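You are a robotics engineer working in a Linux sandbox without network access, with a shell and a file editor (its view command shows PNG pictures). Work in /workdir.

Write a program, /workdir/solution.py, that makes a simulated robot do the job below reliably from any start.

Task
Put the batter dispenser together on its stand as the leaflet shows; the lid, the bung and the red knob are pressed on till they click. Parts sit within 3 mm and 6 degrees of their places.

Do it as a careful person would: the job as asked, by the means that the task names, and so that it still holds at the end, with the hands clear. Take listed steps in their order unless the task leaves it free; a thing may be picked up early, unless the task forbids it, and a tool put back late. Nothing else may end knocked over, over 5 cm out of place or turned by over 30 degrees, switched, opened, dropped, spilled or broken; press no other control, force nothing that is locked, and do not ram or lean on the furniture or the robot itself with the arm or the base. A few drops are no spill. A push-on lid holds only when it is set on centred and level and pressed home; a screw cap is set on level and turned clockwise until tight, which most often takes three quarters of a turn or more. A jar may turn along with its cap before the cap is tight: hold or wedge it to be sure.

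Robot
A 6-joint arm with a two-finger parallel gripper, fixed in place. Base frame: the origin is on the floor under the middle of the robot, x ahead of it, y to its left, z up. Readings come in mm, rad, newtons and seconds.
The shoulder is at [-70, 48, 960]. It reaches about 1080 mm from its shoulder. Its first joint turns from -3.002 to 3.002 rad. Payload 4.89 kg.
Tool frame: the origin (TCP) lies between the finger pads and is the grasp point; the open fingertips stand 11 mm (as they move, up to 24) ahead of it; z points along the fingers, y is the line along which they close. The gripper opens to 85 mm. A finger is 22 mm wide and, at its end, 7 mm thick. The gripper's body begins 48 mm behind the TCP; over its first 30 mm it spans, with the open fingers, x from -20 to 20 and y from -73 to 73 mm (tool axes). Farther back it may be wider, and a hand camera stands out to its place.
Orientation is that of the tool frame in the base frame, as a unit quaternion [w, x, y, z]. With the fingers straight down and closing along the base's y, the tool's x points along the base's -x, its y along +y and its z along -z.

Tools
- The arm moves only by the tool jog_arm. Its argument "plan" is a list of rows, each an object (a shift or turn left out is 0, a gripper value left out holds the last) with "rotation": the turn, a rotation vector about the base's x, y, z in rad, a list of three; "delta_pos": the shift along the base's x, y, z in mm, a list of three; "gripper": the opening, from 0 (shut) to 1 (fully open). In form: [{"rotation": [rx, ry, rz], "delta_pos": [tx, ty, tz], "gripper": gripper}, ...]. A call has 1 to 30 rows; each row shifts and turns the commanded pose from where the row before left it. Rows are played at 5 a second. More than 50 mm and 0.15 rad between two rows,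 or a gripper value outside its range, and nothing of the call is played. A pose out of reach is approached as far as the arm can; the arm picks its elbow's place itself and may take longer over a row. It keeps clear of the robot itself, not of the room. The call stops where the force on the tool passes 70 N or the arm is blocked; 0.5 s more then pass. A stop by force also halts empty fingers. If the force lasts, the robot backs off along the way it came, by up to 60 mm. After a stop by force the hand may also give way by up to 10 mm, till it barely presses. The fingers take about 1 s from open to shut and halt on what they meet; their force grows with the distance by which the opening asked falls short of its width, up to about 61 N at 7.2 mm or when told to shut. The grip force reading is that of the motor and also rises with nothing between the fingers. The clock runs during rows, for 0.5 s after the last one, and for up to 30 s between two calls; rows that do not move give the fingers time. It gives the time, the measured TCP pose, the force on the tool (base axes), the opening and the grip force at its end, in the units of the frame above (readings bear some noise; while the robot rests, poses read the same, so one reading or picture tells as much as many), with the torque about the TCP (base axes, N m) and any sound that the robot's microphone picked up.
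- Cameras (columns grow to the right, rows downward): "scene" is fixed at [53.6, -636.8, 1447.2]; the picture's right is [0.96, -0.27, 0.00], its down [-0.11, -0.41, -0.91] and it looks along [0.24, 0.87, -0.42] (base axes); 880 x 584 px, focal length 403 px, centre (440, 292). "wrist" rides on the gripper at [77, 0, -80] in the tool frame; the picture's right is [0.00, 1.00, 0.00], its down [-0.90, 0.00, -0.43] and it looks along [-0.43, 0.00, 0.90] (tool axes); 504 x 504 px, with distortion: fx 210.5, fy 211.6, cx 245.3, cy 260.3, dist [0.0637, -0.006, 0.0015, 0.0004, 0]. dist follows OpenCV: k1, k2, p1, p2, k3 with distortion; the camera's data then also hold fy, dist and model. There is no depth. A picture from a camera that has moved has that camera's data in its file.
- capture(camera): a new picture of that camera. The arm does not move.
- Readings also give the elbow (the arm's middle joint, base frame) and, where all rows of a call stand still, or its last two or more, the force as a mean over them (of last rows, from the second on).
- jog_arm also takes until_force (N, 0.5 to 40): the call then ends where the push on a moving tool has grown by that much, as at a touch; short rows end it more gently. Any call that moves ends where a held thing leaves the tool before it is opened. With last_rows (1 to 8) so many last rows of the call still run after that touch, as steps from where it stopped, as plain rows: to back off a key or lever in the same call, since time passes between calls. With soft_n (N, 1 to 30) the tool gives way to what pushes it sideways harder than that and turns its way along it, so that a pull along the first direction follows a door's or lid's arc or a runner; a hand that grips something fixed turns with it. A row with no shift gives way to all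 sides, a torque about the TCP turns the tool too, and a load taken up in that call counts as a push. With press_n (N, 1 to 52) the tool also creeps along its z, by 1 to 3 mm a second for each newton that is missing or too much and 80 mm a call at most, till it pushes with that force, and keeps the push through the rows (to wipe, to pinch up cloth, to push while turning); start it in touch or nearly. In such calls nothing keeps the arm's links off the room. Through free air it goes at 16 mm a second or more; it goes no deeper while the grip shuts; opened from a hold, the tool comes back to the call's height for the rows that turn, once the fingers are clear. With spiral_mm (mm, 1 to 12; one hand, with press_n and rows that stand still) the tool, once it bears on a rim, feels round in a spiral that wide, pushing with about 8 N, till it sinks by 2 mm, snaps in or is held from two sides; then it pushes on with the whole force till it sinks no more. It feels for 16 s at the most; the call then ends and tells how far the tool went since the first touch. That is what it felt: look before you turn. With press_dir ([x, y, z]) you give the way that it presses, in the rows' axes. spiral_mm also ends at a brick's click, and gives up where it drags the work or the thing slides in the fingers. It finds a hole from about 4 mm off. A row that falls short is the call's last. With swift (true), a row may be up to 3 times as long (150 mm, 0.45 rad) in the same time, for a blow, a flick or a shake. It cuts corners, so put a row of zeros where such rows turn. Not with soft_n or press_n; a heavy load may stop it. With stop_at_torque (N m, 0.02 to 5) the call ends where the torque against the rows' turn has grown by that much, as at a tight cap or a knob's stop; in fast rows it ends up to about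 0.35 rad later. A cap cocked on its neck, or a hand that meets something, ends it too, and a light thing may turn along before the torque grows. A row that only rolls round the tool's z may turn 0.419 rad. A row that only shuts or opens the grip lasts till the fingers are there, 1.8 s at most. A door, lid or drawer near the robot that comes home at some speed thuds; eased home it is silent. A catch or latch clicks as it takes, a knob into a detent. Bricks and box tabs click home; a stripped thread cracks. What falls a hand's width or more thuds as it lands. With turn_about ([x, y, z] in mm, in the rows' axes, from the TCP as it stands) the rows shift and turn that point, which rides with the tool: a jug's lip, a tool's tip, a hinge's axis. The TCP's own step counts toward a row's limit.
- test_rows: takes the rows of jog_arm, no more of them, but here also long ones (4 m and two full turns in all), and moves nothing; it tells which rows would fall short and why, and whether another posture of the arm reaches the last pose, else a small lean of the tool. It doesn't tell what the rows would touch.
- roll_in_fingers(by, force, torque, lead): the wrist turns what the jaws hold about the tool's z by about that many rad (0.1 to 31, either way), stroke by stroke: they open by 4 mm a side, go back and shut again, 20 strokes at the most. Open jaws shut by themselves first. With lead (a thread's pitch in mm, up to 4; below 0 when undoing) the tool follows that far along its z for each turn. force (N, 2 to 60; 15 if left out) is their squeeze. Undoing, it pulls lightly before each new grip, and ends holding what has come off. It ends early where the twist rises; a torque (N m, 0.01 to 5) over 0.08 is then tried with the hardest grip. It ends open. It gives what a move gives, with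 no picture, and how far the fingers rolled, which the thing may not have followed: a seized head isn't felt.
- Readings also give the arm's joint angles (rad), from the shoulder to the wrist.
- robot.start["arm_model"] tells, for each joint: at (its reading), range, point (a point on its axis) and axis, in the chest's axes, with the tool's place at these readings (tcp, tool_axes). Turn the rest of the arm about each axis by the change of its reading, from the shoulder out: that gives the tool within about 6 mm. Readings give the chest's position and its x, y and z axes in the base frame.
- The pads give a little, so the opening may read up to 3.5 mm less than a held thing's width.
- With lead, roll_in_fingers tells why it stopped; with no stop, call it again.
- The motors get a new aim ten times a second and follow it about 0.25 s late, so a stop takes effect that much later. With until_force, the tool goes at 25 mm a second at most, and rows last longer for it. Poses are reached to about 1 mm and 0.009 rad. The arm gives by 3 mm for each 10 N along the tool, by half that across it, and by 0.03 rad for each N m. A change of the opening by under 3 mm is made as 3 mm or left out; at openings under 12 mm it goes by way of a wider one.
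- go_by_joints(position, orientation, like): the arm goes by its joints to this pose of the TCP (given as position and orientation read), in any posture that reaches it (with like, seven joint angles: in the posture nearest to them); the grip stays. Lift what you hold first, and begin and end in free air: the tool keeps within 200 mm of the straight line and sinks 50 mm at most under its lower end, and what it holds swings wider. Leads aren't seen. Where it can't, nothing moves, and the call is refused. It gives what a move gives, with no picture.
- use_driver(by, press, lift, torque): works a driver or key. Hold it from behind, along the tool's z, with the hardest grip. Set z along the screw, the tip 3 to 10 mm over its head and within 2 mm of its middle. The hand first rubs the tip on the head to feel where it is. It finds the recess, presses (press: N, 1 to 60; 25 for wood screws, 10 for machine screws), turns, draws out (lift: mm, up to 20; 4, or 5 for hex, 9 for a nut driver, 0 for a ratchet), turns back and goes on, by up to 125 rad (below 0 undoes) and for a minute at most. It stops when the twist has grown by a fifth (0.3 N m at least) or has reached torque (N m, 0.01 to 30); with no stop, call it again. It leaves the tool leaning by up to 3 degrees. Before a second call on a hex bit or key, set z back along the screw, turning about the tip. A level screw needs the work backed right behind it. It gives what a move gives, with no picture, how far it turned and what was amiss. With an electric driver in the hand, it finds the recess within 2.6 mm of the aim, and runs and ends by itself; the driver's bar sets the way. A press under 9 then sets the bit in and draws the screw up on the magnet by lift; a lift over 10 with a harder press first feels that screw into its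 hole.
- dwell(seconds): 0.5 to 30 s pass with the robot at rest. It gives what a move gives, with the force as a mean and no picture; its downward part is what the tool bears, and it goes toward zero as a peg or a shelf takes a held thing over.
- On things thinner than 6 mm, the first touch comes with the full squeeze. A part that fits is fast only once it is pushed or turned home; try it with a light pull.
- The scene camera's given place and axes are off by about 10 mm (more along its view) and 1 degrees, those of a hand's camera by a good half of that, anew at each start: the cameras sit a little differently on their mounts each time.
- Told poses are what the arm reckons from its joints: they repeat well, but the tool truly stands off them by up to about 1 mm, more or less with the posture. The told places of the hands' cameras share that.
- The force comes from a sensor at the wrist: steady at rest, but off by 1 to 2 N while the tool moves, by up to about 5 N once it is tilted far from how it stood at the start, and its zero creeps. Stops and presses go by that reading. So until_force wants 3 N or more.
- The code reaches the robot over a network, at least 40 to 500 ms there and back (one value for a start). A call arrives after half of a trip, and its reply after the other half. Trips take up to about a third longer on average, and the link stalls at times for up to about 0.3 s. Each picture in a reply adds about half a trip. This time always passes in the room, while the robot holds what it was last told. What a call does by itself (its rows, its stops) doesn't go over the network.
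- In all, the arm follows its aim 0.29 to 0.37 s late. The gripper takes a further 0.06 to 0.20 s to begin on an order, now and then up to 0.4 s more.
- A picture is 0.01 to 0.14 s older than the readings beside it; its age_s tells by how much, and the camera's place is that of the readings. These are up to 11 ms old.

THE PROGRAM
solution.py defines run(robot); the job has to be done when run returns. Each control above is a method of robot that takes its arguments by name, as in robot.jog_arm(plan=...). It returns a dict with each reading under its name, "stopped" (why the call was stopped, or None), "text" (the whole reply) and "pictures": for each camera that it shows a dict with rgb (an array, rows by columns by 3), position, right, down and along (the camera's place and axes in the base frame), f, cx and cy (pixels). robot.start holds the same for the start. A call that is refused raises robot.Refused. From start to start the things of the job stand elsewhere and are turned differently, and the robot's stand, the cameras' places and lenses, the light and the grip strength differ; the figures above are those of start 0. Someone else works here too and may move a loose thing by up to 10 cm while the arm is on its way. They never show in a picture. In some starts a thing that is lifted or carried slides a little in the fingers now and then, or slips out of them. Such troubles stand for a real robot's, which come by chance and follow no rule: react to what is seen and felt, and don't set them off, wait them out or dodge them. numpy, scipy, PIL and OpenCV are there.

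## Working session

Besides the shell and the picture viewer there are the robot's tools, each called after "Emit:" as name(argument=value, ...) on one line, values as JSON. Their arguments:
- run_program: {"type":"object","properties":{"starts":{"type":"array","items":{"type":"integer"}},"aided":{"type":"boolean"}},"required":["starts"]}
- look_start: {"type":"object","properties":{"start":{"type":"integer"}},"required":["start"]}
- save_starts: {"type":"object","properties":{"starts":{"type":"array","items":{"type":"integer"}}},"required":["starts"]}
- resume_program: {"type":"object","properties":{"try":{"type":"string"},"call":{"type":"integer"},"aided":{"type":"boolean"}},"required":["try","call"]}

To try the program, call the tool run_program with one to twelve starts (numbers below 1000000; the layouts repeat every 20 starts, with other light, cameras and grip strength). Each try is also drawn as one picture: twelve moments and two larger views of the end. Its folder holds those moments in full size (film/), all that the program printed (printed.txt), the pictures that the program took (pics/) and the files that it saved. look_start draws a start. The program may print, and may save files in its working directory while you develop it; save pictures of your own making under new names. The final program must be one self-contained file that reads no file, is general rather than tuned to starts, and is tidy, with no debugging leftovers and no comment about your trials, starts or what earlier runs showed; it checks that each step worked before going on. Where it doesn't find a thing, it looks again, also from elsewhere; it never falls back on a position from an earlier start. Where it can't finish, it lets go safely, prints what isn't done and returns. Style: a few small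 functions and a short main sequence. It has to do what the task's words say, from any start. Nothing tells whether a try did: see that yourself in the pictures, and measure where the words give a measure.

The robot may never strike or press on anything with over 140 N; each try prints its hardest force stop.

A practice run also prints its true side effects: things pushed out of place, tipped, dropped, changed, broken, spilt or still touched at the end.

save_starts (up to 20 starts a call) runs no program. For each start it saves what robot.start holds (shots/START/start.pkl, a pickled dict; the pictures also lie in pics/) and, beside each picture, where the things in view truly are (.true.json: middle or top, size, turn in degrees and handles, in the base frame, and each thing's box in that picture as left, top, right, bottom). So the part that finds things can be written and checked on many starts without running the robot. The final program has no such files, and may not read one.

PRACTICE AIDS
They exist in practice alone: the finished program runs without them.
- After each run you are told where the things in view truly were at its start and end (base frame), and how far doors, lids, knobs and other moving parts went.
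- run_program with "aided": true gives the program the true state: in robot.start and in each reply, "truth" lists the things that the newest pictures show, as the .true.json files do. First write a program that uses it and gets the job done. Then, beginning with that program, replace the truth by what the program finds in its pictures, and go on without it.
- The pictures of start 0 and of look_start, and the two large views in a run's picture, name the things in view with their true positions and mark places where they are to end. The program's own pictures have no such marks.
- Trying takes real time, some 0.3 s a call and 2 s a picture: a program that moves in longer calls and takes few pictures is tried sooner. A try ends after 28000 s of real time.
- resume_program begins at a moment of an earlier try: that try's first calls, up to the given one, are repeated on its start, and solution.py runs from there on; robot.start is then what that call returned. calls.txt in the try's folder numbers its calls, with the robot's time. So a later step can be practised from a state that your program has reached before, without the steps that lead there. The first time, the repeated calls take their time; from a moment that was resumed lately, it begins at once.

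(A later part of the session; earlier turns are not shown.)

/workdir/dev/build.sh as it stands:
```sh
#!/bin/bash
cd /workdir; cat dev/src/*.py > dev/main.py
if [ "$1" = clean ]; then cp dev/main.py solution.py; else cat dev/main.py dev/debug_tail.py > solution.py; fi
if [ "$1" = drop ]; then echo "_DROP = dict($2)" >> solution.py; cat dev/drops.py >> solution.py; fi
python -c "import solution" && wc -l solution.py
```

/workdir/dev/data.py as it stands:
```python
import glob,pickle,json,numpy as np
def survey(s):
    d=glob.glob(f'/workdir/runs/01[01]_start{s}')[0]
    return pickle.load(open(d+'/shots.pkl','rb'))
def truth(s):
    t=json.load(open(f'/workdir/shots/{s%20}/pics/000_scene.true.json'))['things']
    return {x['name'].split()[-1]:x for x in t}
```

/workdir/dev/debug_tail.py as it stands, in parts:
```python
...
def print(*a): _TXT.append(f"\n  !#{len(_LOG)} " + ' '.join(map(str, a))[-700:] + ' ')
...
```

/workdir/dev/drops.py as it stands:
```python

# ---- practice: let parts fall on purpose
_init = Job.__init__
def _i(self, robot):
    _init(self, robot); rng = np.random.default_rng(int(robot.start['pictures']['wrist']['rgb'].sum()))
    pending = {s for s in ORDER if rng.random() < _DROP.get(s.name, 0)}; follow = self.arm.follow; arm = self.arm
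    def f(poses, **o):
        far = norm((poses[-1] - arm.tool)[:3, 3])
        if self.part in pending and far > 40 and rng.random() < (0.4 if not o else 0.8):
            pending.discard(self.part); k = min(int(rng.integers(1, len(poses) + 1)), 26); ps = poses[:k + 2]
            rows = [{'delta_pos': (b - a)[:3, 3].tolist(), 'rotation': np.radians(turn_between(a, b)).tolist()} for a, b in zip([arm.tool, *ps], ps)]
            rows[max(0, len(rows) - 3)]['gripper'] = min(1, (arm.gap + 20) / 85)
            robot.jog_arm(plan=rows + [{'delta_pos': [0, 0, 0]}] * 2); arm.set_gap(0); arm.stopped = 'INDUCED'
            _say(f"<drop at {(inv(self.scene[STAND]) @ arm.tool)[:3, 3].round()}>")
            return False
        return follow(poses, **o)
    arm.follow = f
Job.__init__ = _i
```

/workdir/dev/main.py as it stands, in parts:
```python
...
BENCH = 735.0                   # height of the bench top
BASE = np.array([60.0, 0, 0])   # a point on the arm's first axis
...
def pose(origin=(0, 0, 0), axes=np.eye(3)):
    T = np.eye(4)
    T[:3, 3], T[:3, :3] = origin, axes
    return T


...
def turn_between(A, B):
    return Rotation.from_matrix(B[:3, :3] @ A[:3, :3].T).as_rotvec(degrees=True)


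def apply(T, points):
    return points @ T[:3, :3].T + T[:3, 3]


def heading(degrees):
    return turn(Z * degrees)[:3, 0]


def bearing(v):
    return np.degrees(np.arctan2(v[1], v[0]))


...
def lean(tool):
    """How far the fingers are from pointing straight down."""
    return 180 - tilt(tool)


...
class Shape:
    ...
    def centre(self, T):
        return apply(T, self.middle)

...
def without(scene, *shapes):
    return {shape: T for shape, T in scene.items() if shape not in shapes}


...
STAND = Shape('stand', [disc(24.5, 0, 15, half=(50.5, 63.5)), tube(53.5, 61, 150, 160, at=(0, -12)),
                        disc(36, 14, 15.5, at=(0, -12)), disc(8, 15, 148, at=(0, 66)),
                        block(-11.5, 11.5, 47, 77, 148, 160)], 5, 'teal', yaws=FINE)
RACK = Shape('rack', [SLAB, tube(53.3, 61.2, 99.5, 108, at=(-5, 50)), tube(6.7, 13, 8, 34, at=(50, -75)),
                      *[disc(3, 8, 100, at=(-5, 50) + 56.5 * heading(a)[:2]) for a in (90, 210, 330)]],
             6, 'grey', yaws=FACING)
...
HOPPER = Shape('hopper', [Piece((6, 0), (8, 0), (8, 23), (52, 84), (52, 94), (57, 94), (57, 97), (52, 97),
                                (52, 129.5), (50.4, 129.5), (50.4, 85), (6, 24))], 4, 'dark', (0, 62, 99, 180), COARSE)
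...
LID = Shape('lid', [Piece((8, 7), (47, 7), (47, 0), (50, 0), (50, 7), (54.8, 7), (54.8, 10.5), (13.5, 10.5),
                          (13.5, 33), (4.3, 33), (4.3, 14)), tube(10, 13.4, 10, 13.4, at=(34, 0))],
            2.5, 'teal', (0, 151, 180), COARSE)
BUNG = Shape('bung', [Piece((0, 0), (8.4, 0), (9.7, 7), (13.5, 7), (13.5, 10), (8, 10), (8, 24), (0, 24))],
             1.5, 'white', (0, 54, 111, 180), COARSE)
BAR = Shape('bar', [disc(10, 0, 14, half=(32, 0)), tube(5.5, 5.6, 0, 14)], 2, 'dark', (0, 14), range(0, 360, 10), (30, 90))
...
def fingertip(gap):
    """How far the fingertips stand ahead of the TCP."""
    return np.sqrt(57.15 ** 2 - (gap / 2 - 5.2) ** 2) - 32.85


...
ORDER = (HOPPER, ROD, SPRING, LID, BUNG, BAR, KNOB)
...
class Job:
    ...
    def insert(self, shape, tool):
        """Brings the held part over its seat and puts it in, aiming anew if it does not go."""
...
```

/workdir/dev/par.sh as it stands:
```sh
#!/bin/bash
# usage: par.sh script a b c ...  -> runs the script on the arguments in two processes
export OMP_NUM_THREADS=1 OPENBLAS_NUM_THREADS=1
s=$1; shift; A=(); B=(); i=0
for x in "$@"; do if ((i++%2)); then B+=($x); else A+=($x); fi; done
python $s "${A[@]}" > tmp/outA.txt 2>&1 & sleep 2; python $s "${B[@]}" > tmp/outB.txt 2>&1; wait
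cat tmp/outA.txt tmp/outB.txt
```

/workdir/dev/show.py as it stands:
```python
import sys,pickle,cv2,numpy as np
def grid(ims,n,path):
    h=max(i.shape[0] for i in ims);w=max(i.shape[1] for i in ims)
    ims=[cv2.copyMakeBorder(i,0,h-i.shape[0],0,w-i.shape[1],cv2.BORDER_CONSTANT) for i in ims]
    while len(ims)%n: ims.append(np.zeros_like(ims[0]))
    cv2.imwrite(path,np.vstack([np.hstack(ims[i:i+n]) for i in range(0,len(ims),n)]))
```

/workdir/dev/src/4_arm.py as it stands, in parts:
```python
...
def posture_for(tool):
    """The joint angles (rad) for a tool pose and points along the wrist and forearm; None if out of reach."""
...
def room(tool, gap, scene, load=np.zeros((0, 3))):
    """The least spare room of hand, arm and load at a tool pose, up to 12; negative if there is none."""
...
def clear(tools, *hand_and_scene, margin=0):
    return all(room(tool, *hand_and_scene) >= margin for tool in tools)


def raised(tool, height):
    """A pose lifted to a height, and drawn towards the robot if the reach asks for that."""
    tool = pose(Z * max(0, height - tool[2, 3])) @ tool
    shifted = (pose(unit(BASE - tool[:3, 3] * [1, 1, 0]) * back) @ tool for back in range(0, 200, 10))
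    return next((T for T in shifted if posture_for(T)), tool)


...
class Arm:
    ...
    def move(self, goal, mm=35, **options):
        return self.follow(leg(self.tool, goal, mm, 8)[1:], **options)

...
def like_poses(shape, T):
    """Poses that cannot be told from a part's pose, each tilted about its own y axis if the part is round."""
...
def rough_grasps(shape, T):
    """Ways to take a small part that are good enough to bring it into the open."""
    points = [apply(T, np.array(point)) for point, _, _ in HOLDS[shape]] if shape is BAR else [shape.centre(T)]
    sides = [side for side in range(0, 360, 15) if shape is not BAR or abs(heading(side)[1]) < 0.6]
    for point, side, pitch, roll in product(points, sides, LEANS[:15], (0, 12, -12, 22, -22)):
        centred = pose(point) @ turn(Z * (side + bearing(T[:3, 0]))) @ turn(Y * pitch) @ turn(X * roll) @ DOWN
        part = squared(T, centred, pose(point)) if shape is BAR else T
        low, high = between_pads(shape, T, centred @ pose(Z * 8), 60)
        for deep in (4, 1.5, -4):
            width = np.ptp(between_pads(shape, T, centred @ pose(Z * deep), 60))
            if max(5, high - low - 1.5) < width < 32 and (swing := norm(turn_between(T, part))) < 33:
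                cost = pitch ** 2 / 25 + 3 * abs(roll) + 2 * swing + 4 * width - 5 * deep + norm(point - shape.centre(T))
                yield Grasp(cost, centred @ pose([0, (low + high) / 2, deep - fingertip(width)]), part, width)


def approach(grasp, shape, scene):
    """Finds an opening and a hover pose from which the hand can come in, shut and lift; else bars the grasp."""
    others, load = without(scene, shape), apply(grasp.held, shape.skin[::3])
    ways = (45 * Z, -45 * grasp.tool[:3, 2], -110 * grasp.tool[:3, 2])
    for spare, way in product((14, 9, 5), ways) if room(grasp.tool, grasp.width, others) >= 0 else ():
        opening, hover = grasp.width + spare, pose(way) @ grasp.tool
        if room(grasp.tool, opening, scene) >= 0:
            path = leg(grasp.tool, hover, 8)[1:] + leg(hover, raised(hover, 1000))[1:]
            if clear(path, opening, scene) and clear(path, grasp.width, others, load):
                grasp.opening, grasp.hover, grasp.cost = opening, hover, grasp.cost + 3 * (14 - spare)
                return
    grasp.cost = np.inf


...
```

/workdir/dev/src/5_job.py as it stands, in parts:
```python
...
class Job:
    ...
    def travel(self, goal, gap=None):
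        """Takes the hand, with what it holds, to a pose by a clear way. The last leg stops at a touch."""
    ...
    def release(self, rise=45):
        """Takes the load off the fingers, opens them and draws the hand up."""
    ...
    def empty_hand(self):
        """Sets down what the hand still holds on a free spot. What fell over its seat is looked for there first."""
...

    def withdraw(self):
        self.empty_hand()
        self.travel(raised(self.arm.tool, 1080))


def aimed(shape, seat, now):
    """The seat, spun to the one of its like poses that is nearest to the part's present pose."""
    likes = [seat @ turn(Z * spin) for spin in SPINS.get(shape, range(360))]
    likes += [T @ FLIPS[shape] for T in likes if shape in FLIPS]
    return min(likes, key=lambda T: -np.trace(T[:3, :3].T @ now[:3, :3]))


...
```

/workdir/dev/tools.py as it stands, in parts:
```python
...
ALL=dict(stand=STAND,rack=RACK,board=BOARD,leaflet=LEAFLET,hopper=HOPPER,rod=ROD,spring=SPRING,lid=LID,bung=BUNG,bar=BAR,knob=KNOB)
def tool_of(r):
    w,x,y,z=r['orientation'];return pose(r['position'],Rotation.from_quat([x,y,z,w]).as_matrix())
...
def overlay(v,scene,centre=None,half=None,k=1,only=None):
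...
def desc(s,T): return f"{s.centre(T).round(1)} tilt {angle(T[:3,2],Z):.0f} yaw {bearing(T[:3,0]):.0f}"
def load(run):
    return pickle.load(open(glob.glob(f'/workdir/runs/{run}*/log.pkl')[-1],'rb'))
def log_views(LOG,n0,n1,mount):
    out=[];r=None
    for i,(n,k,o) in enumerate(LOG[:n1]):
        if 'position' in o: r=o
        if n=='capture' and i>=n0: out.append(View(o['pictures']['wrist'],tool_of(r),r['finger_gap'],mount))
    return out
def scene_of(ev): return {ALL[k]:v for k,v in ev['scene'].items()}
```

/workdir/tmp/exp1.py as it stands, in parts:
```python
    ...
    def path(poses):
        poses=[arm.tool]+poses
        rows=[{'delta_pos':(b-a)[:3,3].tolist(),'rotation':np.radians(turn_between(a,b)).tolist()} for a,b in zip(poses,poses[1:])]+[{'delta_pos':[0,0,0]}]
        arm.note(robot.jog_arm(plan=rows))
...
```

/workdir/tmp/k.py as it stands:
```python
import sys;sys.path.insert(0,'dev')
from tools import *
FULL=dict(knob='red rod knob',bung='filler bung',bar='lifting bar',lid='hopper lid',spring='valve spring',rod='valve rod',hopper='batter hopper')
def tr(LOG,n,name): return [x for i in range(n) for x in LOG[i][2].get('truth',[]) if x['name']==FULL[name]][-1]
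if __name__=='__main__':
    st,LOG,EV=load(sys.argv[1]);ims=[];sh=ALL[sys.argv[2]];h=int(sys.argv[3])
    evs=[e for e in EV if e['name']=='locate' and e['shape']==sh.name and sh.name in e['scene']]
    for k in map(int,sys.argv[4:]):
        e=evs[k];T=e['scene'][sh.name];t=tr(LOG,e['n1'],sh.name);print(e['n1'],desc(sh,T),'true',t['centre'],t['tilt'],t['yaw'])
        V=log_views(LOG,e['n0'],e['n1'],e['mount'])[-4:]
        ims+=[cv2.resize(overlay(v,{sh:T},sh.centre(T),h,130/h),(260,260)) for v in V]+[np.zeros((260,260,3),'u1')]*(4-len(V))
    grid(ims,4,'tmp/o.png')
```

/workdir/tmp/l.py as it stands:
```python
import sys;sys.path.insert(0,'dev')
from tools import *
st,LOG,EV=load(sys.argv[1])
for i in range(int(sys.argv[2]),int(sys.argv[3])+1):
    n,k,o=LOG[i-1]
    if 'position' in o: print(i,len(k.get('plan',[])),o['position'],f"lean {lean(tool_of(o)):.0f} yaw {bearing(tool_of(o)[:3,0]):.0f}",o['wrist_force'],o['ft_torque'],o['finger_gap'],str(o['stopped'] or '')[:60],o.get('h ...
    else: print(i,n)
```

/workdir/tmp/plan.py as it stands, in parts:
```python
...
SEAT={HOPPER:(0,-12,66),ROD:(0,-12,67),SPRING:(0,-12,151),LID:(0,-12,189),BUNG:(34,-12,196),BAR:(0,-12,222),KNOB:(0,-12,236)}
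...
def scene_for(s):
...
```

```bash
cd /workdir && sed -i 's/cost = pitch \*\* 2 \/ 25 + 3 \* abs(roll) + 2 \* swing + 4 \* width/cost = pitch ** 2 \/ 25 + 2 * abs(roll) + 3 * swing + 4 * width/' dev/src/4_arm.py && cat > tmp/b.py <<'E'
import sys;sys.path.insert(0,'tmp')
from plan import *
for s in map(int,sys.argv[1:]):
    sc=scene_for(s)
    for o in ORDER[:5]: sc[o]=sc[STAND]@pose(SEAT[o])
    T=like_poses(BAR,sc[BAR])[0];print(s,desc(BAR,T),'in rack frame',(inv(sc[RACK])@T)[:3,3].round(),bearing((inv(sc[RACK])@T)[:3,0]).round(),'base dir in rack',bearing(inv(sc[RACK])[:3,:3]@(BASE-T[:3,3])).round())
    opts=sorted(rough_grasps(BAR,T),key=lambda g:g.cost);n=0;st=[0,0,0]
    for g in opts:
        c=g.cost
        if not posture_for(g.tool): st[0]+=1;continue
        approach(g,BAR,sc)
        if g.cost<np.inf:
            L=inv(T)@g.tool;tip=apply(L,Z*fingertip(g.width))
            print(f"  c{g.cost:.0f} w{g.width:.0f}+{g.opening-g.width:.0f} L{lean(g.tool):.0f} tip{tip.round()} z{L[:3,2].round(2)} y{L[:3,1].round(2)} swing {norm(turn_between(T,g.part)):.0f} room {room(g.tool,g.opening,without(sc,BAR)):.1f}");n+=1
            if n>5: break
        else: st[1]+=1
    print(len(opts),st)
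E
dev/par.sh tmp/b.py 10 8 3
```

```text
10 [264. 897. 750.] tilt 0 yaw -139 in rack frame [-97.  87.   8.] -96.0 base dir in rack -60.0
  c251 w24+5 L27 tip[25.  1.  4.] z[-0.26  0.37 -0.89] y[-0.1  -0.93 -0.36] swing 22 room 0.2
  c251 w24+5 L27 tip[25.  1.  4.] z[-0.26  0.37 -0.89] y[0.1  0.93 0.36] swing 22 room 0.2
  c248 w22+14 L46 tip[25.  0.  7.] z[-0.69  0.21 -0.69] y[0.15 0.98 0.15] swing 12 room 2.0
  c248 w22+14 L46 tip[25.  0.  7.] z[-0.69  0.21 -0.69] y[-0.15 -0.98 -0.15] swing 12 room 2.0
  c282 w23+14 L49 tip[25.  0.  7.] z[-0.73  0.19 -0.66] y[0.02 0.96 0.26] swing 15 room 0.7
  c305 w22+14 L49 tip[29. -1. 11.] z[-0.73  0.19 -0.66] y[0.02 0.96 0.26] swing 15 room 4.4
4422 [2453, 1916, 0]
3 [379. 642. 750.] tilt 0 yaw -41 in rack frame [  4. -35.   8.] 1.0 base dir in rack -75.0
  c211 w24+5 L24 tip[25. -0.  7.] z[-0.39  0.11 -0.91] y[0.26 0.97 0.  ] swing 15 room 0.2
  c225 w30+14 L16 tip[24. -1.  4.] z[-0.24  0.14 -0.96] y[-0.5  -0.87  0.  ] swing 30 room 2.3
  c225 w30+14 L16 tip[24. -1.  4.] z[-0.24  0.14 -0.96] y[0.5  0.87 0.  ] swing 30 room 2.3
  c237 w30+14 L16 tip[25. -1.  7.] z[-0.24  0.14 -0.96] y[-0.5  -0.87  0.  ] swing 30 room 4.5
  c237 w30+14 L16 tip[25. -1.  7.] z[-0.24  0.14 -0.96] y[0.5  0.87 0.  ] swing 30 room 3.6
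4422 [0, 4417, 0]
8 [347.  618.  746.2] tilt 31 yaw -135 in rack frame [112. -27.   5.] -90.0 base dir in rack -70.0
  c186 w24+14 L8 tip[-0. -0.  6.] z[-0.14 -0.51 -0.85] y[-0.   -0.86  0.52] swing 31 room 1.8
  c200 w24+14 L8 tip[14. -0.  6.] z[-0.14 -0.51 -0.85] y[-0.   -0.86  0.52] swing 31 room 1.8
  c211 w24+14 L8 tip[26. -0.  6.] z[-0.14 -0.51 -0.85] y[-0.   -0.86  0.52] swing 31 room 1.8
  c263 w24+14 L36 tip[ 2.  2. 11.] z[-0.59 -0.42 -0.69] y[-0.   -0.86  0.52] swing 31 room 1.3
  c276 w24+14 L36 tip[16.  2. 11.] z[-0.59 -0.42 -0.69] y[-0.   -0.86  0.52] swing 31 room 1.3
  c276 w24+14 L36 tip[-12.   2.  11.] z[-0.59 -0.42 -0.69] y[-0.   -0.86  0.52] swing 31 room 1.3
1958 [434, 1162, 0]
```

View /workdir/runs/021_start70/film.png

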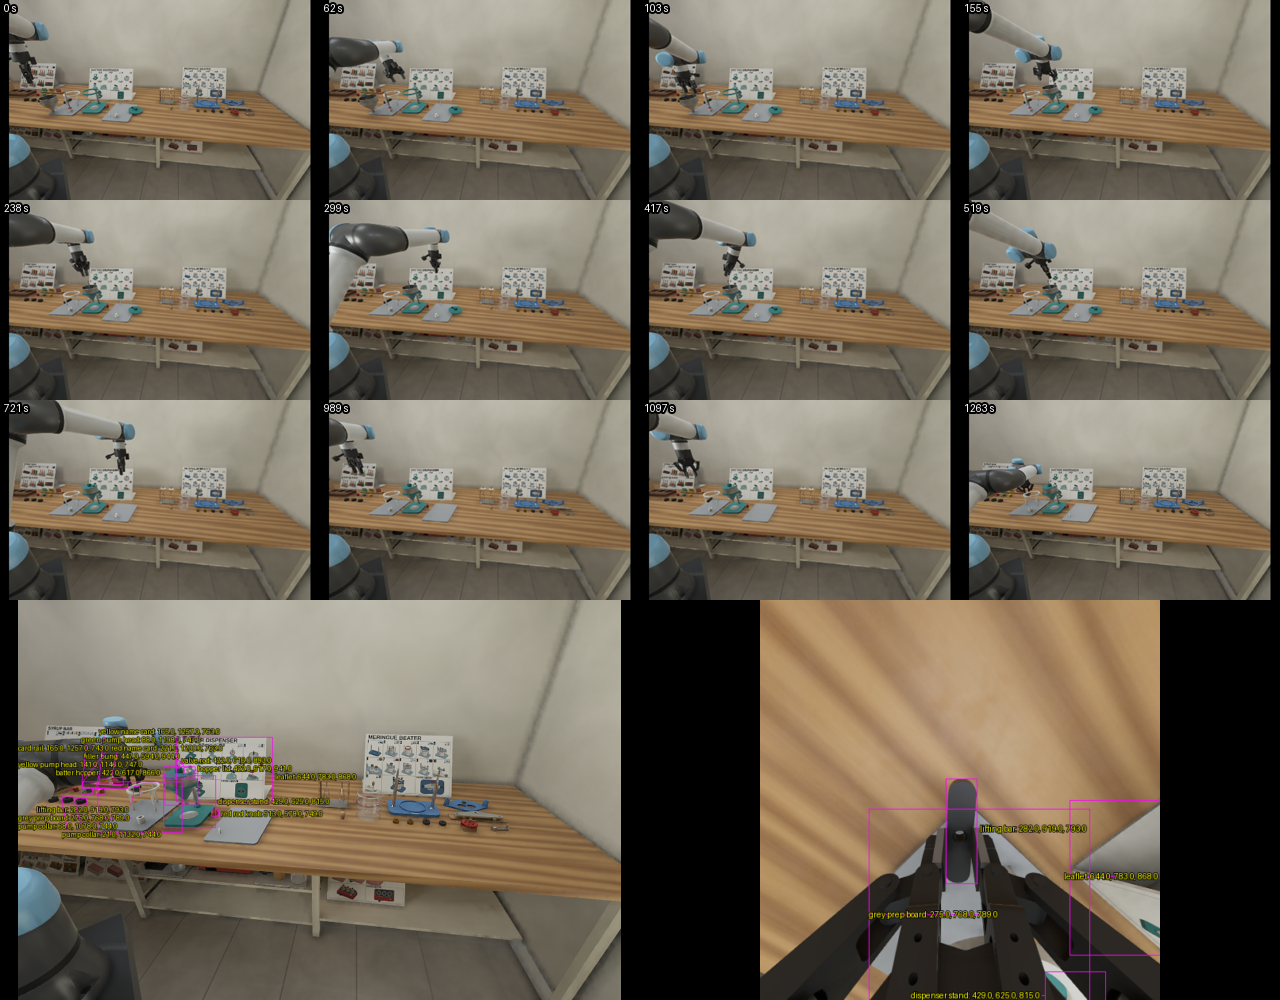

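```bash
cd /workdir && python - <<'E'
p='dev/src/4_arm.py';s=open(p).read()
s=s.replace("grasp.cost + 3 * (14 - spare)","grasp.cost + 6 * (14 - spare)")
open(p,'w').write(s)
p='dev/src/5_job.py';s=open(p).read()
old=s[s.index("    def withdraw(self):"):s.index("def aimed")]
new='''    def withdraw(self):
        """Leaves the hand empty and clear. With no way to a free spot, a part is put down where it is."""
        try:
            self.empty_hand()
        except Trouble:
            self.arm.move(pose(Z * (BENCH - self.arm.tool[2, 3])) @ self.arm.tool, 4, until_force=4)
            self.release()
        self.travel(raised(self.arm.tool, 1080))


'''
s=s.replace(old,new)
open(p,'w').write(s)
E
dev/par.sh tmp/plan.py 3 4 8 10 14 16 2>&1 | cut -c1-330; dev/build.sh
```

```text
3 bar [0>0 L16/16 w30+14 c225 7s]
8 bar [0>0 L8/8 w24+14 c186 2s]
14 bar [0>0 L16/16 w20+14 c36 F 2s]
4 spring [90>0 L45/45 w16+14 c111 1s] bar [0>0 L45/45 w20+5 c186 1s]
10 bar [21>0 L27/16 w24+5 c278 6s] knob [180>99 L41/40 w28+14 c67 0s] [99>15 L41/43 w28+14 c67 0s]
16
1240 solution.py
```

Emit:
run_program(starts=[90,88,87,84,85,93], aided=true)

```text
start 90: the program ran to its end; ended at 1684 s after 588 calls; force stops 0; side effects: none; picture: runs/022_start90/film.png
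truly, at the start (base frame, mm): dispenser stand middle [429.0, 625.0, 815.0], turned -41.0 degrees; batter hopper middle [151.0, 748.0, 808.0], turned 168.0 degrees; valve rod middle [261.0, 679.0, 834.0], turned -43.0 degrees; valve spring middle [625.0, 561.0, 764.0], turned -60.0 degrees; lifting bar middle [264.0, 897.0, 750.0], turned -139.0 degrees; hopper lid middle [669.0, 373.0, 758.0], turned 104.0 degrees; filler bung middle [515.0, 380.0, 755.0], turned 171.0 degrees; red rod knob middle [513.0, 578.0, 749.0], turned 92.0 degrees; grey prep board middle [573.0, 431.0, 749.0], turned -45.0 degrees
truly, at the end (base frame, mm): dispenser stand middle [430.0, 625.0, 815.0], turned -41.0 degrees; batter hopper middle [422.0, 617.0, 866.0], turned -173.0 degrees; valve rod middle [423.0, 617.0, 893.0], turned -173.0 degrees; lifting bar middle [422.0, 617.0, 964.0], turned -23.0 degrees; hopper lid middle [422.0, 617.0, 941.0], turned -14.0 degrees; filler bung middle [456.0, 609.0, 944.0], turned 18.0 degrees; red rod knob middle [620.0, 450.0, 756.0], turned -70.0 degrees; grey prep board middle [573.0, 431.0, 749.0], turned -45.0 degrees
867, in look_at
    for tool in tools[::1 if posture_for(self.arm.tool)[0][3] < 0 else -1]:
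                             ~~~~~~~~~~~~~~~~~~~~~~~~~~^^^
TypeError: 'NoneType' object is not subscriptable

start 88: the program ran to its end; ended at 87 s after 23 calls; force stops 0; side effects: none; picture: runs/022_start88/film.png
truly, at the start (base frame, mm): dispenser stand middle [475.0, 577.0, 815.0], turned -52.0 degrees; batter hopper middle [322.0, 753.0, 814.0], turned -45.0 degrees; valve rod middle [272.0, 626.0, 834.0], turned -45.0 degrees; valve spring middle [579.0, 345.0, 764.0], turned -92.0 degrees; lifting bar middle [347.0, 618.0, 746.0], turned -135.0 degrees; hopper lid middle [725.0, 384.0, 759.0], turned -167.0 degrees; filler bung middle [611.0, 274.0, 755.0], turned 143.0 degrees; red rod knob middle [549.0, 299.0, 756.0], turned -172.0 degrees; grey prep board middle [624.0, 407.0, 749.0], turned -50.0 degrees
truly, at the end (base frame, mm): dispenser stand middle [475.0, 577.0, 815.0], turned -52.0 degrees; batter hopper middle [322.0, 753.0, 814.0], turned -45.0 degrees; valve rod middle [272.0, 626.0, 834.0], turned -45.0 degrees; valve spring middle [579.0, 345.0, 764.0], turned -92.0 degrees; lifting bar middle [347.0, 618.0, 746.0], turned -135.0 degrees; hopper lid middle [725.0, 384.0, 759.0], turned -167.0 degrees; filler bung middle [611.0, 274.0, 755.0], turned 143.0 degrees; red rod knob middle [549.0, 299.0, 756.0], turned -172.0 degrees; grey prep board middle [290.0, 714.0, 789.0], turned -45.0 degrees; leaflet middle [701.0, 814.0, 868.0], turned -47.0 degrees; grey prep board middle [624.0, 407.0, 749.0], turned -50.0 degrees
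867, in look_at
    for tool in tools[::1 if posture_for(self.arm.tool)[0][3] < 0 else -1]:
                             ~~~~~~~~~~~~~~~~~~~~~~~~~~^^^
TypeError: 'NoneType' object is not subscriptable

start 87: the program ran to its end; ended at 680 s after 270 calls; force stops 0; side effects: none; picture: runs/022_start87/film.png
truly, at the start (base frame, mm): dispenser stand middle [591.0, 522.0, 815.0], turned -47.0 degrees; batter hopper middle [440.0, 704.0, 814.0], turned -51.0 degrees; valve rod middle [378.0, 582.0, 834.0], turned -51.0 degrees; valve spring middle [679.0, 223.0, 764.0], turned -121.0 degrees; lifting bar middle [247.0, 670.0, 750.0], turned -58.0 degrees; hopper lid middle [754.0, 425.0, 759.0], turned -90.0 degrees; filler bung middle [585.0, 351.0, 755.0], turned 99.0 degrees; red rod knob middle [853.0, 251.0, 749.0], turned -108.0 degrees; grey prep board middle [404.0, 669.0, 789.0], turned -51.0 degrees
truly, at the end (base frame, mm): dispenser stand middle [591.0, 522.0, 815.0], turned -47.0 degrees; batter hopper middle [581.0, 514.0, 866.0], turned -105.0 degrees; lifting bar middle [214.0, 683.0, 742.0], turned -74.0 degrees; hopper lid middle [581.0, 514.0, 941.0], turned -47.0 degrees; filler bung middle [150.0, 65.0, 60.0], turned -161.0 degrees; red rod knob middle [853.0, 251.0, 749.0], turned -108.0 degrees; grey prep board middle [714.0, 361.0, 749.0], turned -45.0 degrees
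!#270 Not in place: bung, bar, knob

start 84: the program ran to its end; ended at 929 s after 352 calls; force stops 0; side effects: none; picture: runs/022_start84/film.png
truly, at the start (base frame, mm): dispenser stand middle [573.0, 500.0, 815.0], turned -40.0 degrees; batter hopper middle [439.0, 659.0, 814.0], turned -44.0 degrees; valve rod middle [392.0, 530.0, 834.0], turned -44.0 degrees; valve spring middle [682.0, 436.0, 743.0], turned 45.0 degrees; lifting bar middle [516.0, 607.0, 750.0], turned -124.0 degrees; hopper lid middle [713.0, 282.0, 759.0], turned 148.0 degrees; filler bung middle [597.0, 235.0, 755.0], turned 112.0 degrees; red rod knob middle [683.0, 156.0, 756.0], turned 14.0 degrees; grey prep board middle [408.0, 619.0, 789.0], turned -44.0 degrees
truly, at the end (base frame, mm): dispenser stand middle [573.0, 500.0, 815.0], turned -40.0 degrees; batter hopper middle [566.0, 491.0, 866.0], turned 88.0 degrees; lifting bar middle [566.0, 491.0, 964.0], turned 140.0 degrees; hopper lid middle [566.0, 491.0, 941.0], turned -40.0 degrees; filler bung middle [592.0, 469.0, 944.0], turned -156.0 degrees; red rod knob middle [566.0, 491.0, 985.0], turned -59.0 degrees; leaflet middle [773.0, 619.0, 868.0], turned -44.0 degrees; grey prep board middle [409.0, 619.0, 789.0], turned -44.0 degrees; grey prep board middle [714.0, 290.0, 749.0], turned -45.0 degrees
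!#352 The dispenser is put together.

start 85: the program ran to its end; ended at 961 s after 366 calls; force stops 0; side effects: none; picture: runs/022_start85/film.png
truly, at the start (base frame, mm): dispenser stand middle [568.0, 490.0, 815.0], turned -53.0 degrees; batter hopper middle [409.0, 639.0, 814.0], turned -42.0 degrees; valve rod middle [365.0, 509.0, 834.0], turned -42.0 degrees; valve spring middle [707.0, 364.0, 764.0], turned -167.0 degrees; lifting bar middle [294.0, 568.0, 750.0], turned 28.0 degrees; hopper lid middle [831.0, 257.0, 758.0], turned -163.0 degrees; filler bung middle [636.0, 211.0, 755.0], turned -143.0 degrees; red rod knob middle [577.0, 383.0, 750.0], turned 109.0 degrees; grey prep board middle [723.0, 299.0, 749.0], turned -38.0 degrees
truly, at the end (base frame, mm): dispenser stand middle [568.0, 490.0, 815.0], turned -53.0 degrees; batter hopper middle [559.0, 483.0, 866.0], turned -57.0 degrees; lifting bar middle [559.0, 483.0, 964.0], turned -53.0 degrees; hopper lid middle [559.0, 483.0, 941.0], turned -53.0 degrees; filler bung middle [579.0, 456.0, 943.0], turned -77.0 degrees; red rod knob middle [559.0, 484.0, 985.0], turned -69.0 degrees; leaflet middle [758.0, 655.0, 868.0], turned -40.0 degrees; grey prep board middle [379.0, 599.0, 789.0], turned -42.0 degrees; grey prep board middle [723.0, 299.0, 749.0], turned -38.0 degrees
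!#366 The dispenser is put together.

start 93: the program ran to its end; ended at 866 s after 331 calls; force stops 0; side effects: none; picture: runs/022_start93/film.png
truly, at the start (base frame, mm): dispenser stand middle [499.0, 621.0, 815.0], turned -46.0 degrees; batter hopper middle [348.0, 782.0, 814.0], turned -41.0 degrees; valve rod middle [307.0, 652.0, 834.0], turned -41.0 degrees; valve spring middle [538.0, 465.0, 764.0], turned -54.0 degrees; lifting bar middle [249.0, 683.0, 750.0], turned 14.0 degrees; hopper lid middle [725.0, 442.0, 759.0], turned -51.0 degrees; filler bung middle [579.0, 386.0, 755.0], turned -49.0 degrees; red rod knob middle [714.0, 277.0, 749.0], turned -178.0 degrees
truly, at the end (base frame, mm): dispenser stand middle [498.0, 621.0, 815.0], turned -47.0 degrees; batter hopper middle [489.0, 614.0, 866.0], turned 15.0 degrees; lifting bar middle [490.0, 614.0, 964.0], turned 147.0 degrees; hopper lid middle [489.0, 614.0, 941.0], turned -47.0 degrees; filler bung middle [513.0, 589.0, 944.0], turned -29.0 degrees; red rod knob middle [490.0, 615.0, 985.0], turned -116.0 degrees; leaflet middle [658.0, 827.0, 868.0], turned -41.0 degrees; grey prep board middle [319.0, 742.0, 789.0], turned -41.0 degrees; grey prep board middle [641.0, 441.0, 749.0], turned -43.0 degrees
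!#331 The dispenser is put together.
```

```bash
cd /workdir && for r in 90 88 87 84 85 93; do echo "== $r"; cat runs/022_start$r/dbg.txt | cut -c1-700; done; python tmp/l.py 022_start88 17 23
```

```text
== 90

hopper#21: loc(t0/0 e1.3 m65) P(0 L0 w3+14) h69 <thud> <#38 stopped in row 6: the held thing left the tool; th> 
  !#38 the arm stopped on its way (stopped in row 6: the held thing left the tool; the commanded pose is now the measured one) review loc(t1/0 e1.0 m65) P(1 L0 w3+14) h70 h68 low(-0.4) insp(ok t0/0 e0.7 m69 [ 0.3 -0.2 -0.7]) 
rod#84: loc(t0/0 e0.1 m57) P(0 L0 w8+14) h74 h69 low(0.4) insp(ok t0/0 e0.3 m59 [-0.  -0.2  0.5]) 
spring#117: loc(t0/0 e1.1 m75) P(0 L0 w16+14) h56 h65(slid 2.6 e2.6) low(-0.2) insp(ok t2/0 e0.8 m52 [ 0.1 -0.8 -0. ]) 
lid#155: loc(t8/8 e1.0 m70) P(8 L2 w27+14) h61 h59 <snap> low(0.6) insp(ok t0/0 e0.4 m74 [0.1 0.2 0.2] y-0) 
bung#197: loc(t2/0 e0.2 m69) P(2 L2 w16+14) h60 h63 <spiral #222> low(NO 4.3) h67 <spiral #228> low(NO 5.0) h63 <spiral #234> low(NO 5.6) 
  !#235 the bung does not go in D(0 L1) h56(slid 1.4 e2.2) review loc(t2/0 e0.7 m66) P(2 L2 w16+14) h50 h60 <spiral #286> low(NO 5.5) h63 <spiral #292> low(NO 4.0) h39(slid 7.9 e10.7) <spiral #298> low(NO -4.6) 
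  !#299 the bung does not go in D(1 L1) h65(slid 1.1 e4.0) review loc(t2/0 e0.5 m65) P(2 L2 w16+14) h51 h57(slid 2.0 e1.9) <snap> <spiral #348> <#348 stopped in row 15: it sank and bears again, or is > low(-1.1) insp(BAD t1/1 e6.2 m23 [ 0.4 -0.5  0.7]) 
bar#360: loc(t1/0 e0.9 m80) P(15 L49 w22+14) h66(slid 0.4 e1.8) D(1 L47) <thud> 
  !#391 the arm stopped on its way (stopped in row 5: the held thing left the tool; the commanded pose is now the measured one) review loc(t0/0 e0.4 m80) P(0 L0 w20+14) h58 h52 low(0.5) insp(ok t0/0 e0.5 m76 [-0.5  0.7 -0. ] y-0) 
knob#437: loc(t179/180 e0.2 m69) P(179 L41 w28+14) h59 D(96 L41) <#462 stopped in row 20: the held thing left the tool; t> 
  !#462 the arm stopped on its way (stopped in row 20: the held thing left the tool; the commanded pose is now the measured one) review loc(t3/163 e0.8 m60) P(3 L3 w28+14) h58 h65 <spiral #501> low(NO 3.6) h30(slid 0.4 e10.2) <spiral #507> low(NO 2.9) h30(slid 12.0 e22.5) <spiral #513> low(NO -9.6) 
  !#514 the knob does not go in D(0 L2) h22(slid 12.0 e23.0) review loc(t180/180 e0.3 m77) P(180 L41 w28+14) h61 D(96 L40) h58(slid 1.8 e1.9) loc(t99/99 e0.3 m71) P(99 L41 w28+14) h74 D(18 L43) h73 
  !#588         ~~~~^^^^^
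  File "solution.py", line 1174, in run
    job.assemble(part)
    ~~~~~~~~~~~~^^^^^^
  File "solution.py", line 1211, in g
    try: r = f(self, *a, **k)
             ~^^^^^^^^^^^^^^^
  File "solution.py", line 1124, in assemble
    self.locate(shape)
    ~~~~~~~~~~~^^^^^^^
  File "solution.py", line 1211, in g
    try: r = f(self, *a, **k)
             ~^^^^^^^^^^^^^^^
  File "solution.py", line 958, in locate
    views = self.look_at(shape, guess)
  File "solution.py", line 867, in look_at
    for tool in tools[::1 if posture_for(self.arm.tool)[0][3] < 0 else -1]:
                             ~~~~~~~~~~~~~~~~~~~~~~~~~~^^^
TypeError: 'NoneType' object is not subscriptable
 t=1683.5 cpu=128 
== 88

hopper#21: 
  !#23         ~~~~^^^^^
  File "solution.py", line 1174, in run
    job.assemble(part)
    ~~~~~~~~~~~~^^^^^^
  File "solution.py", line 1211, in g
    try: r = f(self, *a, **k)
             ~^^^^^^^^^^^^^^^
  File "solution.py", line 1124, in assemble
    self.locate(shape)
    ~~~~~~~~~~~^^^^^^^
  File "solution.py", line 1211, in g
    try: r = f(self, *a, **k)
             ~^^^^^^^^^^^^^^^
  File "solution.py", line 958, in locate
    views = self.look_at(shape, guess)
  File "solution.py", line 867, in look_at
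    for tool in tools[::1 if posture_for(self.arm.tool)[0][3] < 0 else -1]:
                             ~~~~~~~~~~~~~~~~~~~~~~~~~~^^^
TypeError: 'NoneType' object is not subscriptable
 t=87.4 cpu=38 
== 87

hopper#21: loc(t1/0 e1.6 m65) P(1 L0 w3+14) h63 h54(slid 1.2 e2.1) low(-1.9) insp(ok t0/0 e1.2 m72 [-0.7 -0.5 -0.9]) 
rod#55: loc(t0/0 e0.9 m62) P(0 L0 w8+14) h77 h74 low(-0.1) insp(ok t0/0 e1.2 m56 [-0.1 -0.6  0.6]) 
spring#86: loc(t0/0 e1.5 m79) P(0 L8 w16+14) h57(slid 5.6 e5.6) h67(slid 4.1 e4.7) low(NO 93.8) h65(slid 4.4 e4.8) low(0.1) insp(ok t2/1 e1.3 m54 [ 0.1 -1.1 -0.8]) 
lid#125: loc(t0/0 e1.0 m66) P(0 L0 w27+14) h63 h59 <snap> low(0.3) insp(ok t0/0 e0.6 m74 [ 0.2 -0.1 -0. ] y-0) 
bung#166: loc(t2/0 e0.6 m73) P(2 L1 w16+14) h51(slid 0.8 e1.6) <thud> <#186 stopped in row 7: the held thing left the tool; th> 
  !#186 the arm stopped on its way (stopped in row 7: the held thing left the tool; the commanded pose is now the measured one) review <thud> 
  !#270 the bung was not found 
  !#270 Not in place: bung, bar, knob t=679.8 cpu=105 
== 84

hopper#21: loc(t1/0 e2.3 m62) P(1 L1 w3+14) h61(slid 0.4 e1.7) h64(slid 0.5 e1.8) low(-0.0) insp(ok t0/0 e2.2 m67 [-0.3  0.8 -1.1]) 
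rod#56: loc(t0/0 e1.6 m57) P(0 L0 w8+14) h67(slid 0.3 e1.5) h71(slid 0.2 e1.8) low(-0.2) insp(ok t0/0 e1.6 m57 [-0.3 -0.3  0.5]) 
spring#87: loc(t90/90 e1.3 m71) P(90 L45 w16+14) h42(slid 3.7 e3.6) D(3 L45) h46(slid 3.5 e3.2) loc(t0/180 e1.7 m74) P(0 L0 w16+14) h54(slid 0.8 e2.3) h58(slid 2.3 e4.8) low(-0.0) insp(ok t2/179 e1.6 m55 [-0.5 -1.6 -0.3]) 
lid#160: loc(t0/0 e1.8 m60) P(0 L0 w27+14) h59 h55 <snap> low(0.4) insp(ok t0/0 e1.6 m66 [ 0.7 -0.4  0.2] y0) 
bung#198: loc(t2/0 e1.4 m66) P(2 L2 w16+14) h62(slid 0.6 e1.7) h65 <snap> low(-0.4) insp(ok t2/1 e1.5 m63 [-0.1 -0.1  0.5]) 
bar#241: loc(t0/0 e1.8 m70) P(0 L16 w30+14) h26(slid 10.2 e12.4) D(0 L16) h32(slid 11.1 e12.3) loc(t1/0 e1.6 m76) P(1 L1 w20+14) h54(slid 0.5 e2.0) h51 low(0.3) insp(ok t0/0 e1.2 m67 [ 0.5  1.  -0.2] y180) 
knob#310: loc(t0/0 e1.8 m75) P(0 L0 w28+14) h80 h76(slid 0.9 e1.9) <snap> low(0.6) insp(ok t0/0 e1.7 m78 [ 0.1  0.8 -0.2]) 
  !#352 The dispenser is put together. t=929.2 cpu=93 
== 85
spot(stand m31) 
hopper#21: loc(t0/0 e0.4 m65) P(0 L0 w3+14) h68 h67 low(-0.6) insp(ok t0/0 e0.5 m69 [-0.3  0.2 -0.7]) 
rod#53: loc(t0/0 e0.6 m64) P(0 L0 w8+14) h78 h71 low(0.5) insp(ok t0/0 e1.3 m67 [ 0.  -0.3  0.5]) 
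spring#85: loc(t0/0 e0.7 m81) P(0 L0 w16+14) h53 h52 low(0.1) insp(ok t1/0 e0.9 m56 [ 0.  -0.5 -0.6]) 
lid#122: loc(t8/8 e1.1 m69) P(8 L7 w27+14) h62 h54 <snap> low(0.8) insp(ok t0/0 e0.6 m73 [-0.2  0.2  0.4] y-0) 
bung#158: loc(t2/0 e0.8 m49) P(2 L1 w16+14) h56 h58 <snap> low(-1.1) insp(ok t2/0 e0.8 m71 [0.1 0.3 0.2]) 
bar#197: loc(t0/0 e0.8 m80) P(0 L0 w20+14) 
  !#216 the bar is not where it was review loc(t0/0 e0.9 m70) P(0 L8 w20+14) h57 h50 low(0.3) insp(ok t0/0 e1.0 m81 [-0.1  0.2  0.1] y-0) 
knob#267: loc(t67/114 e1.7 m60) P(67 L36 w28+14) h52(slid 1.7 e1.4) D(3 L31) h42(slid 1.1 e2.2) loc(t59/60 e0.4 m74) P(59 L30 w28+14) h66 D(0 L29) h59 loc(t1/0 e1.1 m74) P(1 L1 w28+14) h69 h70 <snap> low(0.7) insp(ok t0/0 e0.3 m82 [ 0.2  0.9 -0.1]) 
  !#366 The dispenser is put together. t=960.8 cpu=115 
== 93
spot(stand m28) 
hopper#21: loc(t0/0 e1.3 m64) P(0 L0 w3+14) h56 h62 low(-1.2) insp(ok t0/0 e0.9 m63 [-0.1  0.5 -1.1]) 
rod#54: loc(t0/0 e1.3 m55) P(0 L0 w8+14) h73 h65 low(0.4) insp(ok t0/0 e1.0 m52 [-0.3 -0.5  0.3]) 
spring#85: loc(t0/0 e0.6 m77) P(0 L0 w16+14) h52 h61(slid 2.0 e2.1) low(-0.2) insp(ok t1/0 e0.8 m53 [ 0.4 -0.6 -0.4]) 
lid#125: loc(t0/0 e1.5 m64) P(0 L0 w27+14) h59 h56 <spiral #150> low(NO 1.2) h56 <spiral #156> low(NO 1.3) h56 <snap> low(0.1) insp(ok t0/0 e0.8 m65 [-0.7 -0.1  0.1] y0) 
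bung#174: loc(t2/0 e0.5 m69) P(2 L1 w16+14) h56 h62 <spiral #200> low(NO 4.8) h47(slid 1.8 e0.6) <spiral #206> <#206 stopped in row 15: it sank and bears again, or is > low(NO 0.4) h49(slid 2.0 e1.0) <snap> low(0.2) insp(ok t2/4 e1.1 m65 [-0.7 -1.1  0.8]) 
bar#225: loc(t0/0 e0.7 m73) P(0 L0 w20+14) h66 h55 low(-0.1) insp(ok t0/0 e1.2 m64 [-0.6  0.9  0.1] y180) 
knob#265: loc(t86/99 e0.4 m55) P(86 L45 w28+14) h55 D(3 L41) h57 loc(t2/0 e1.2 m71) P(2 L1 w28+14) h72 h79(slid 0.6 e1.5) <snap> low(0.7) insp(ok t0/0 e0.8 m79 [-0.6  0.6 -0. ]) 
  !#331 The dispenser is put together. t=865.5 cpu=86 
17 capture
18 26 [385.0, 562.1, 978.0] lean 28 yaw -171 [0.6, -0.1, 0.8] [0.03, 0.12, 0.01] 85.2  
19 capture
20 19 [461.8, 670.5, 978.3] lean 27 yaw 99 [-0.8, 0.8, 0.8] [-0.03, -0.1, 0.03] 85.2  
21 capture
22 2 [457.2, 661.8, 977.9] lean 27 yaw 99 [-0.3, 1.1, 0.6] [-0.07, -0.01, -0.01] 85.2  
23 5 [435.4, 627.7, 1080.4] lean 27 yaw 99 [-0.3, 0.9, 0.3] [-0.08, -0.04, -0.01] 85.2  
```

```bash
cd /workdir && python tmp/l.py 022_start90 218 236; python - <<'E'
import sys;sys.path.insert(0,'dev');sys.path.insert(0,'tmp')
from tools import *
from k import tr
for run,part in (('022_start90','bung'),('022_start93','bung'),('022_start93','lid'),('022_start85','bung'),('022_start84','bung')):
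    st,LOG,EV=load(run);sh=ALL[part]
    print(run,part)
    for e in EV:
        if e['name']=='lower' and e['shape']==part:
            n=e['n0'];r=LOG[n-1][2];T=tool_of(r)@e['held'];sc=scene_of(e)
            tl=tr(LOG,n,'lid');tb=tr(LOG,n,part);th=tr(LOG,n,'hopper')
            goal_true=(np.array(tl['centre'])+34*heading(tl['yaw'])) if part=='bung' else np.array(th['centre'])
            goal_est=apply(sc[LID],np.array([34,0,13])) if part=='bung' else apply(sc[HOPPER],np.array([0,0,129]))
            print(' ',n,'est part-goal',(sh.centre(T)-goal_est)[:2].round(1),'true part-goal',(np.array(tb['centre'])-goal_true)[:2].round(1),'goal err',(goal_est-goal_true)[:2].round(1),'part err',(sh.centre(T)-tb['centre']).round(1),'tilt',tb['tilt'],'lid yaw',tl['yaw'],'est',round(bearing(sc[LID][:3,0]),1) if LID in sc else '', 'toolx',bearing(tool_of(r)[:3,0]).round())
print(st['arm_model'])
E
```

```text
218 capture
219 2 [445.5, 594.4, 990.3] lean 5 yaw 169 [0.3, -0.4, -0.1] [0.05, 0.04, 0.0] 16.8  
220 10 [445.8, 594.5, 974.9] lean 6 yaw 169 [-0.2, 0.3, 1.7] [0.04, 0.01, 0.02] 16.8 stopped in row 9: the force on the tool changed by as much a 
221 12 [444.5, 594.6, 970.6] lean 6 yaw 169 [-5.7, -4.8, 32.2] [-0.1, 0.1, 0.04] 16.8  
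222 15 [446.4, 596.8, 972.1] lean 6 yaw 171 [-5.1, -5.2, 9.0] [-0.1, 0.16, -0.05] 16.8  
223 3 [446.8, 594.8, 986.3] lean 6 yaw 168 [0.3, -0.1, -0.2] [0.02, 0.04, 0.0] 16.8  
224 capture
225 2 [445.6, 594.6, 989.1] lean 6 yaw 168 [0.1, 0.1, 0.0] [0.01, 0.01, 0.0] 16.8  
226 10 [446.1, 594.4, 974.6] lean 6 yaw 168 [0.6, 0.5, 1.9] [0.05, 0.0, 0.01] 16.8 stopped in row 9: the force on the tool changed by as much a 
227 12 [446.0, 595.8, 970.3] lean 6 yaw 168 [-1.2, 1.7, 35.2] [0.04, -0.01, 0.06] 16.8  
228 15 [447.2, 598.0, 972.0] lean 6 yaw 166 [-0.8, -1.6, 8.1] [0.05, 0.08, 0.04] 16.4  
229 3 [445.3, 594.3, 985.2] lean 6 yaw 169 [0.2, -0.1, 0.1] [0.03, 0.02, -0.02] 16.4  
230 capture
231 2 [447.3, 593.4, 989.6] lean 1 yaw 169 [0.0, -0.1, -0.2] [0.01, 0.01, -0.01] 16.4  
232 10 [447.4, 593.5, 974.6] lean 1 yaw 169 [0.3, 0.3, 1.3] [-0.02, 0.0, 0.0] 16.4 stopped in row 8: the force on the tool changed by as much a 
233 12 [449.6, 594.6, 969.6] lean 1 yaw 169 [1.8, -1.6, 32.7] [-0.12, 0.0, 0.05] 16.4  
234 15 [452.9, 592.5, 972.7] lean 1 yaw 164 [-6.0, 3.0, 8.7] [0.12, 0.16, 0.02] 16.4  
235 3 [449.7, 592.6, 985.2] lean 1 yaw 170 [0.1, 0.0, 0.3] [0.0, -0.01, -0.02] 16.4  
236 2 [449.6, 592.4, 1000.2] lean 1 yaw 170 [0.5, -0.3, -0.2] [0.05, 0.06, -0.01] 16.4  
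022_start90 bung
  219 est part-goal [-0.1  0.3] true part-goal [0.3 0.3] goal err [ 0.2 -0.4] part err [-0.2 -0.4 -0.2] tilt 5 lid yaw -41.0 est -41.4 toolx 169.0
  225 est part-goal [-0.1  0.3] true part-goal [-0.8 -1.1] goal err [-0.9 -1.8] part err [-0.2 -0.4  0.4] tilt 4 lid yaw -38.0 est -41.4 toolx 168.0
  231 est part-goal [-0.4 -0.2] true part-goal [-1.9 -2.5] goal err [-1.  -3.2] part err [ 0.4 -0.9 -0.2] tilt 5 lid yaw -35.0 est -41.4 toolx 169.0
  283 est part-goal [0.4 0.5] true part-goal [-0.4  0.4] goal err [-0.6 -0.3] part err [ 0.2 -0.2  0.3] tilt 4 lid yaw -39.0 est -41.4 toolx 169.0
  289 est part-goal [ 0.2 -0.6] true part-goal [-1.2 -2.5] goal err [-1.3 -2.2] part err [ 0.1 -0.3  0.1] tilt 4 lid yaw -37.0 est -41.4 toolx 170.0
  295 est part-goal [-0.4 -0.2] true part-goal [-1.9 -3.5] goal err [-2.  -3.2] part err [ -0.5   0.1 -10.9] tilt 0 lid yaw -35.0 est -41.4 toolx 171.0
  345 est part-goal [ 0.1 -0.3] true part-goal [-3.8 -4. ] goal err [-3.  -3.7] part err [ 1.  -0.  -1.8] tilt 3 lid yaw -32.0 est -41.4 toolx 170.0
022_start93 bung
  197 est part-goal [-0.2 -0.5] true part-goal [ 0.4 -0.5] goal err [0.2 0.6] part err [-0.4  0.6 -0. ] tilt 5 lid yaw -46.0 est -46.3 toolx 164.0
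  203 est part-goal [0.7 0.3] true part-goal [0.8 2.9] goal err [0.6 3. ] part err [ 0.5  0.4 -0.8] tilt 4 lid yaw -47.0 est -46.3 toolx 163.0
  209 est part-goal [0.5 1. ] true part-goal [ 0.8 -0.1] goal err [ 0.6 -1. ] part err [0.3 0.2 0. ] tilt 4 lid yaw -47.0 est -46.3 toolx 164.0
022_start93 lid
  147 est part-goal [ 0.2 -0.5] true part-goal [1. 1.] goal err [-0.1  1.3] part err [-0.9 -0.2  1.3] tilt 0 lid yaw -46.0 est  toolx -46.0
  153 est part-goal [-0.1  0.2] true part-goal [2. 0.] goal err [1.9 0.3] part err [-0.2  0.6  1. ] tilt 0 lid yaw -47.0 est  toolx -47.0
  159 est part-goal [0.8 0.2] true part-goal [3. 2.] goal err [1.9 1.3] part err [-0.3 -0.4  1. ] tilt 1 lid yaw -46.0 est  toolx -47.0
022_start85 bung
  181 est part-goal [-0.1  0.2] true part-goal [-0.5  0.2] goal err [0.1 0.2] part err [0.4 0.2 0.3] tilt 5 lid yaw -53.0 est -53.2 toolx 157.0
022_start84 bung
  221 est part-goal [-0.3 -0.5] true part-goal [-0.  -0.1] goal err [ 0.9 -1.4] part err [ 0.6 -1.7 -0.7] tilt 6 lid yaw -40.0 est -40.0 toolx 170.0
{'at': [0.8704, -0.19792, 0.0, 2.04989, 1.85302, 1.57184, 0.87214], 'range': [[-2.96706, 2.96706], [-1.65806, 1.95477], [0.0, 0.0], [0.03491, 2.86234], [-1.15192, 4.76475], [-2.96706, 2.96706], [-3.05433, 3.05433]], 'point': [[60.0, 0.0, 0.0], [-45.5, 89.0, 0.0], [-45.5, 89.0, 0.0], [0.8, -59.4, 416.7], [243.5, 228.5, 308.0], [146.4, 310.4, 308.0], [211.0, 386.9, 208.1]], 'axis': [[0.0, 0.0, 1.0], [-0.7645, 0.6446, 0.0], [0.0, 0.0, 0.0], [-0.7645, 0.6446, 0.0], [0.7645, -0.6446, 0.0], [-0.6446, -0.7645, -0.0011], [0.0014, 0.0002, -1.0]], 'slides': [False, False, False, False, False, False, False], 'tcp': [211.2, 386.9, 66.0], 'tool_axes': [[-1.0, 0.0018, -0.0014], [0.0018, 1.0, 0.0002], [0.0014, 0.0002, -1.0]]}
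```

```bash
cd /workdir && cat > tmp/z.py <<'E'
import sys;sys.path.insert(0,'dev');sys.path.insert(0,'tmp')
from tools import *
ims=[]
for run,k in (('022_start84',0),('021_start68',1)):
    st,LOG,EV=load(run)
    e=[e for e in EV if e['name']=='locate' and e['shape']=='bung'][k];T=e['scene']['bung']
    V=log_views(LOG,e['n0'],e['n1'],e['mount'])[-4:]
    ims+=[overlay(v,{},BUNG.centre(T),25,6) for v in V[:2]]+[overlay(v,{BUNG:T},BUNG.centre(T),25,6) for v in V[:2]]
for run in ('022_start84','022_start90'):
    st,LOG,EV=load(run)
    e=[e for e in EV if e['name']=='check_hold' and e['shape']=='bung'][1];T=e['tool']@e['held']
    v=log_views(LOG,e['n0'],e['n1'],e['mount'])[-1]
    ims+=[overlay(v,{},BUNG.centre(T),37.5,4),overlay(v,{BUNG:T},BUNG.centre(T),37.5,4)]
grid(ims,4,'tmp/o.png')
E
python tmp/z.py
```

```text
(no output)
```

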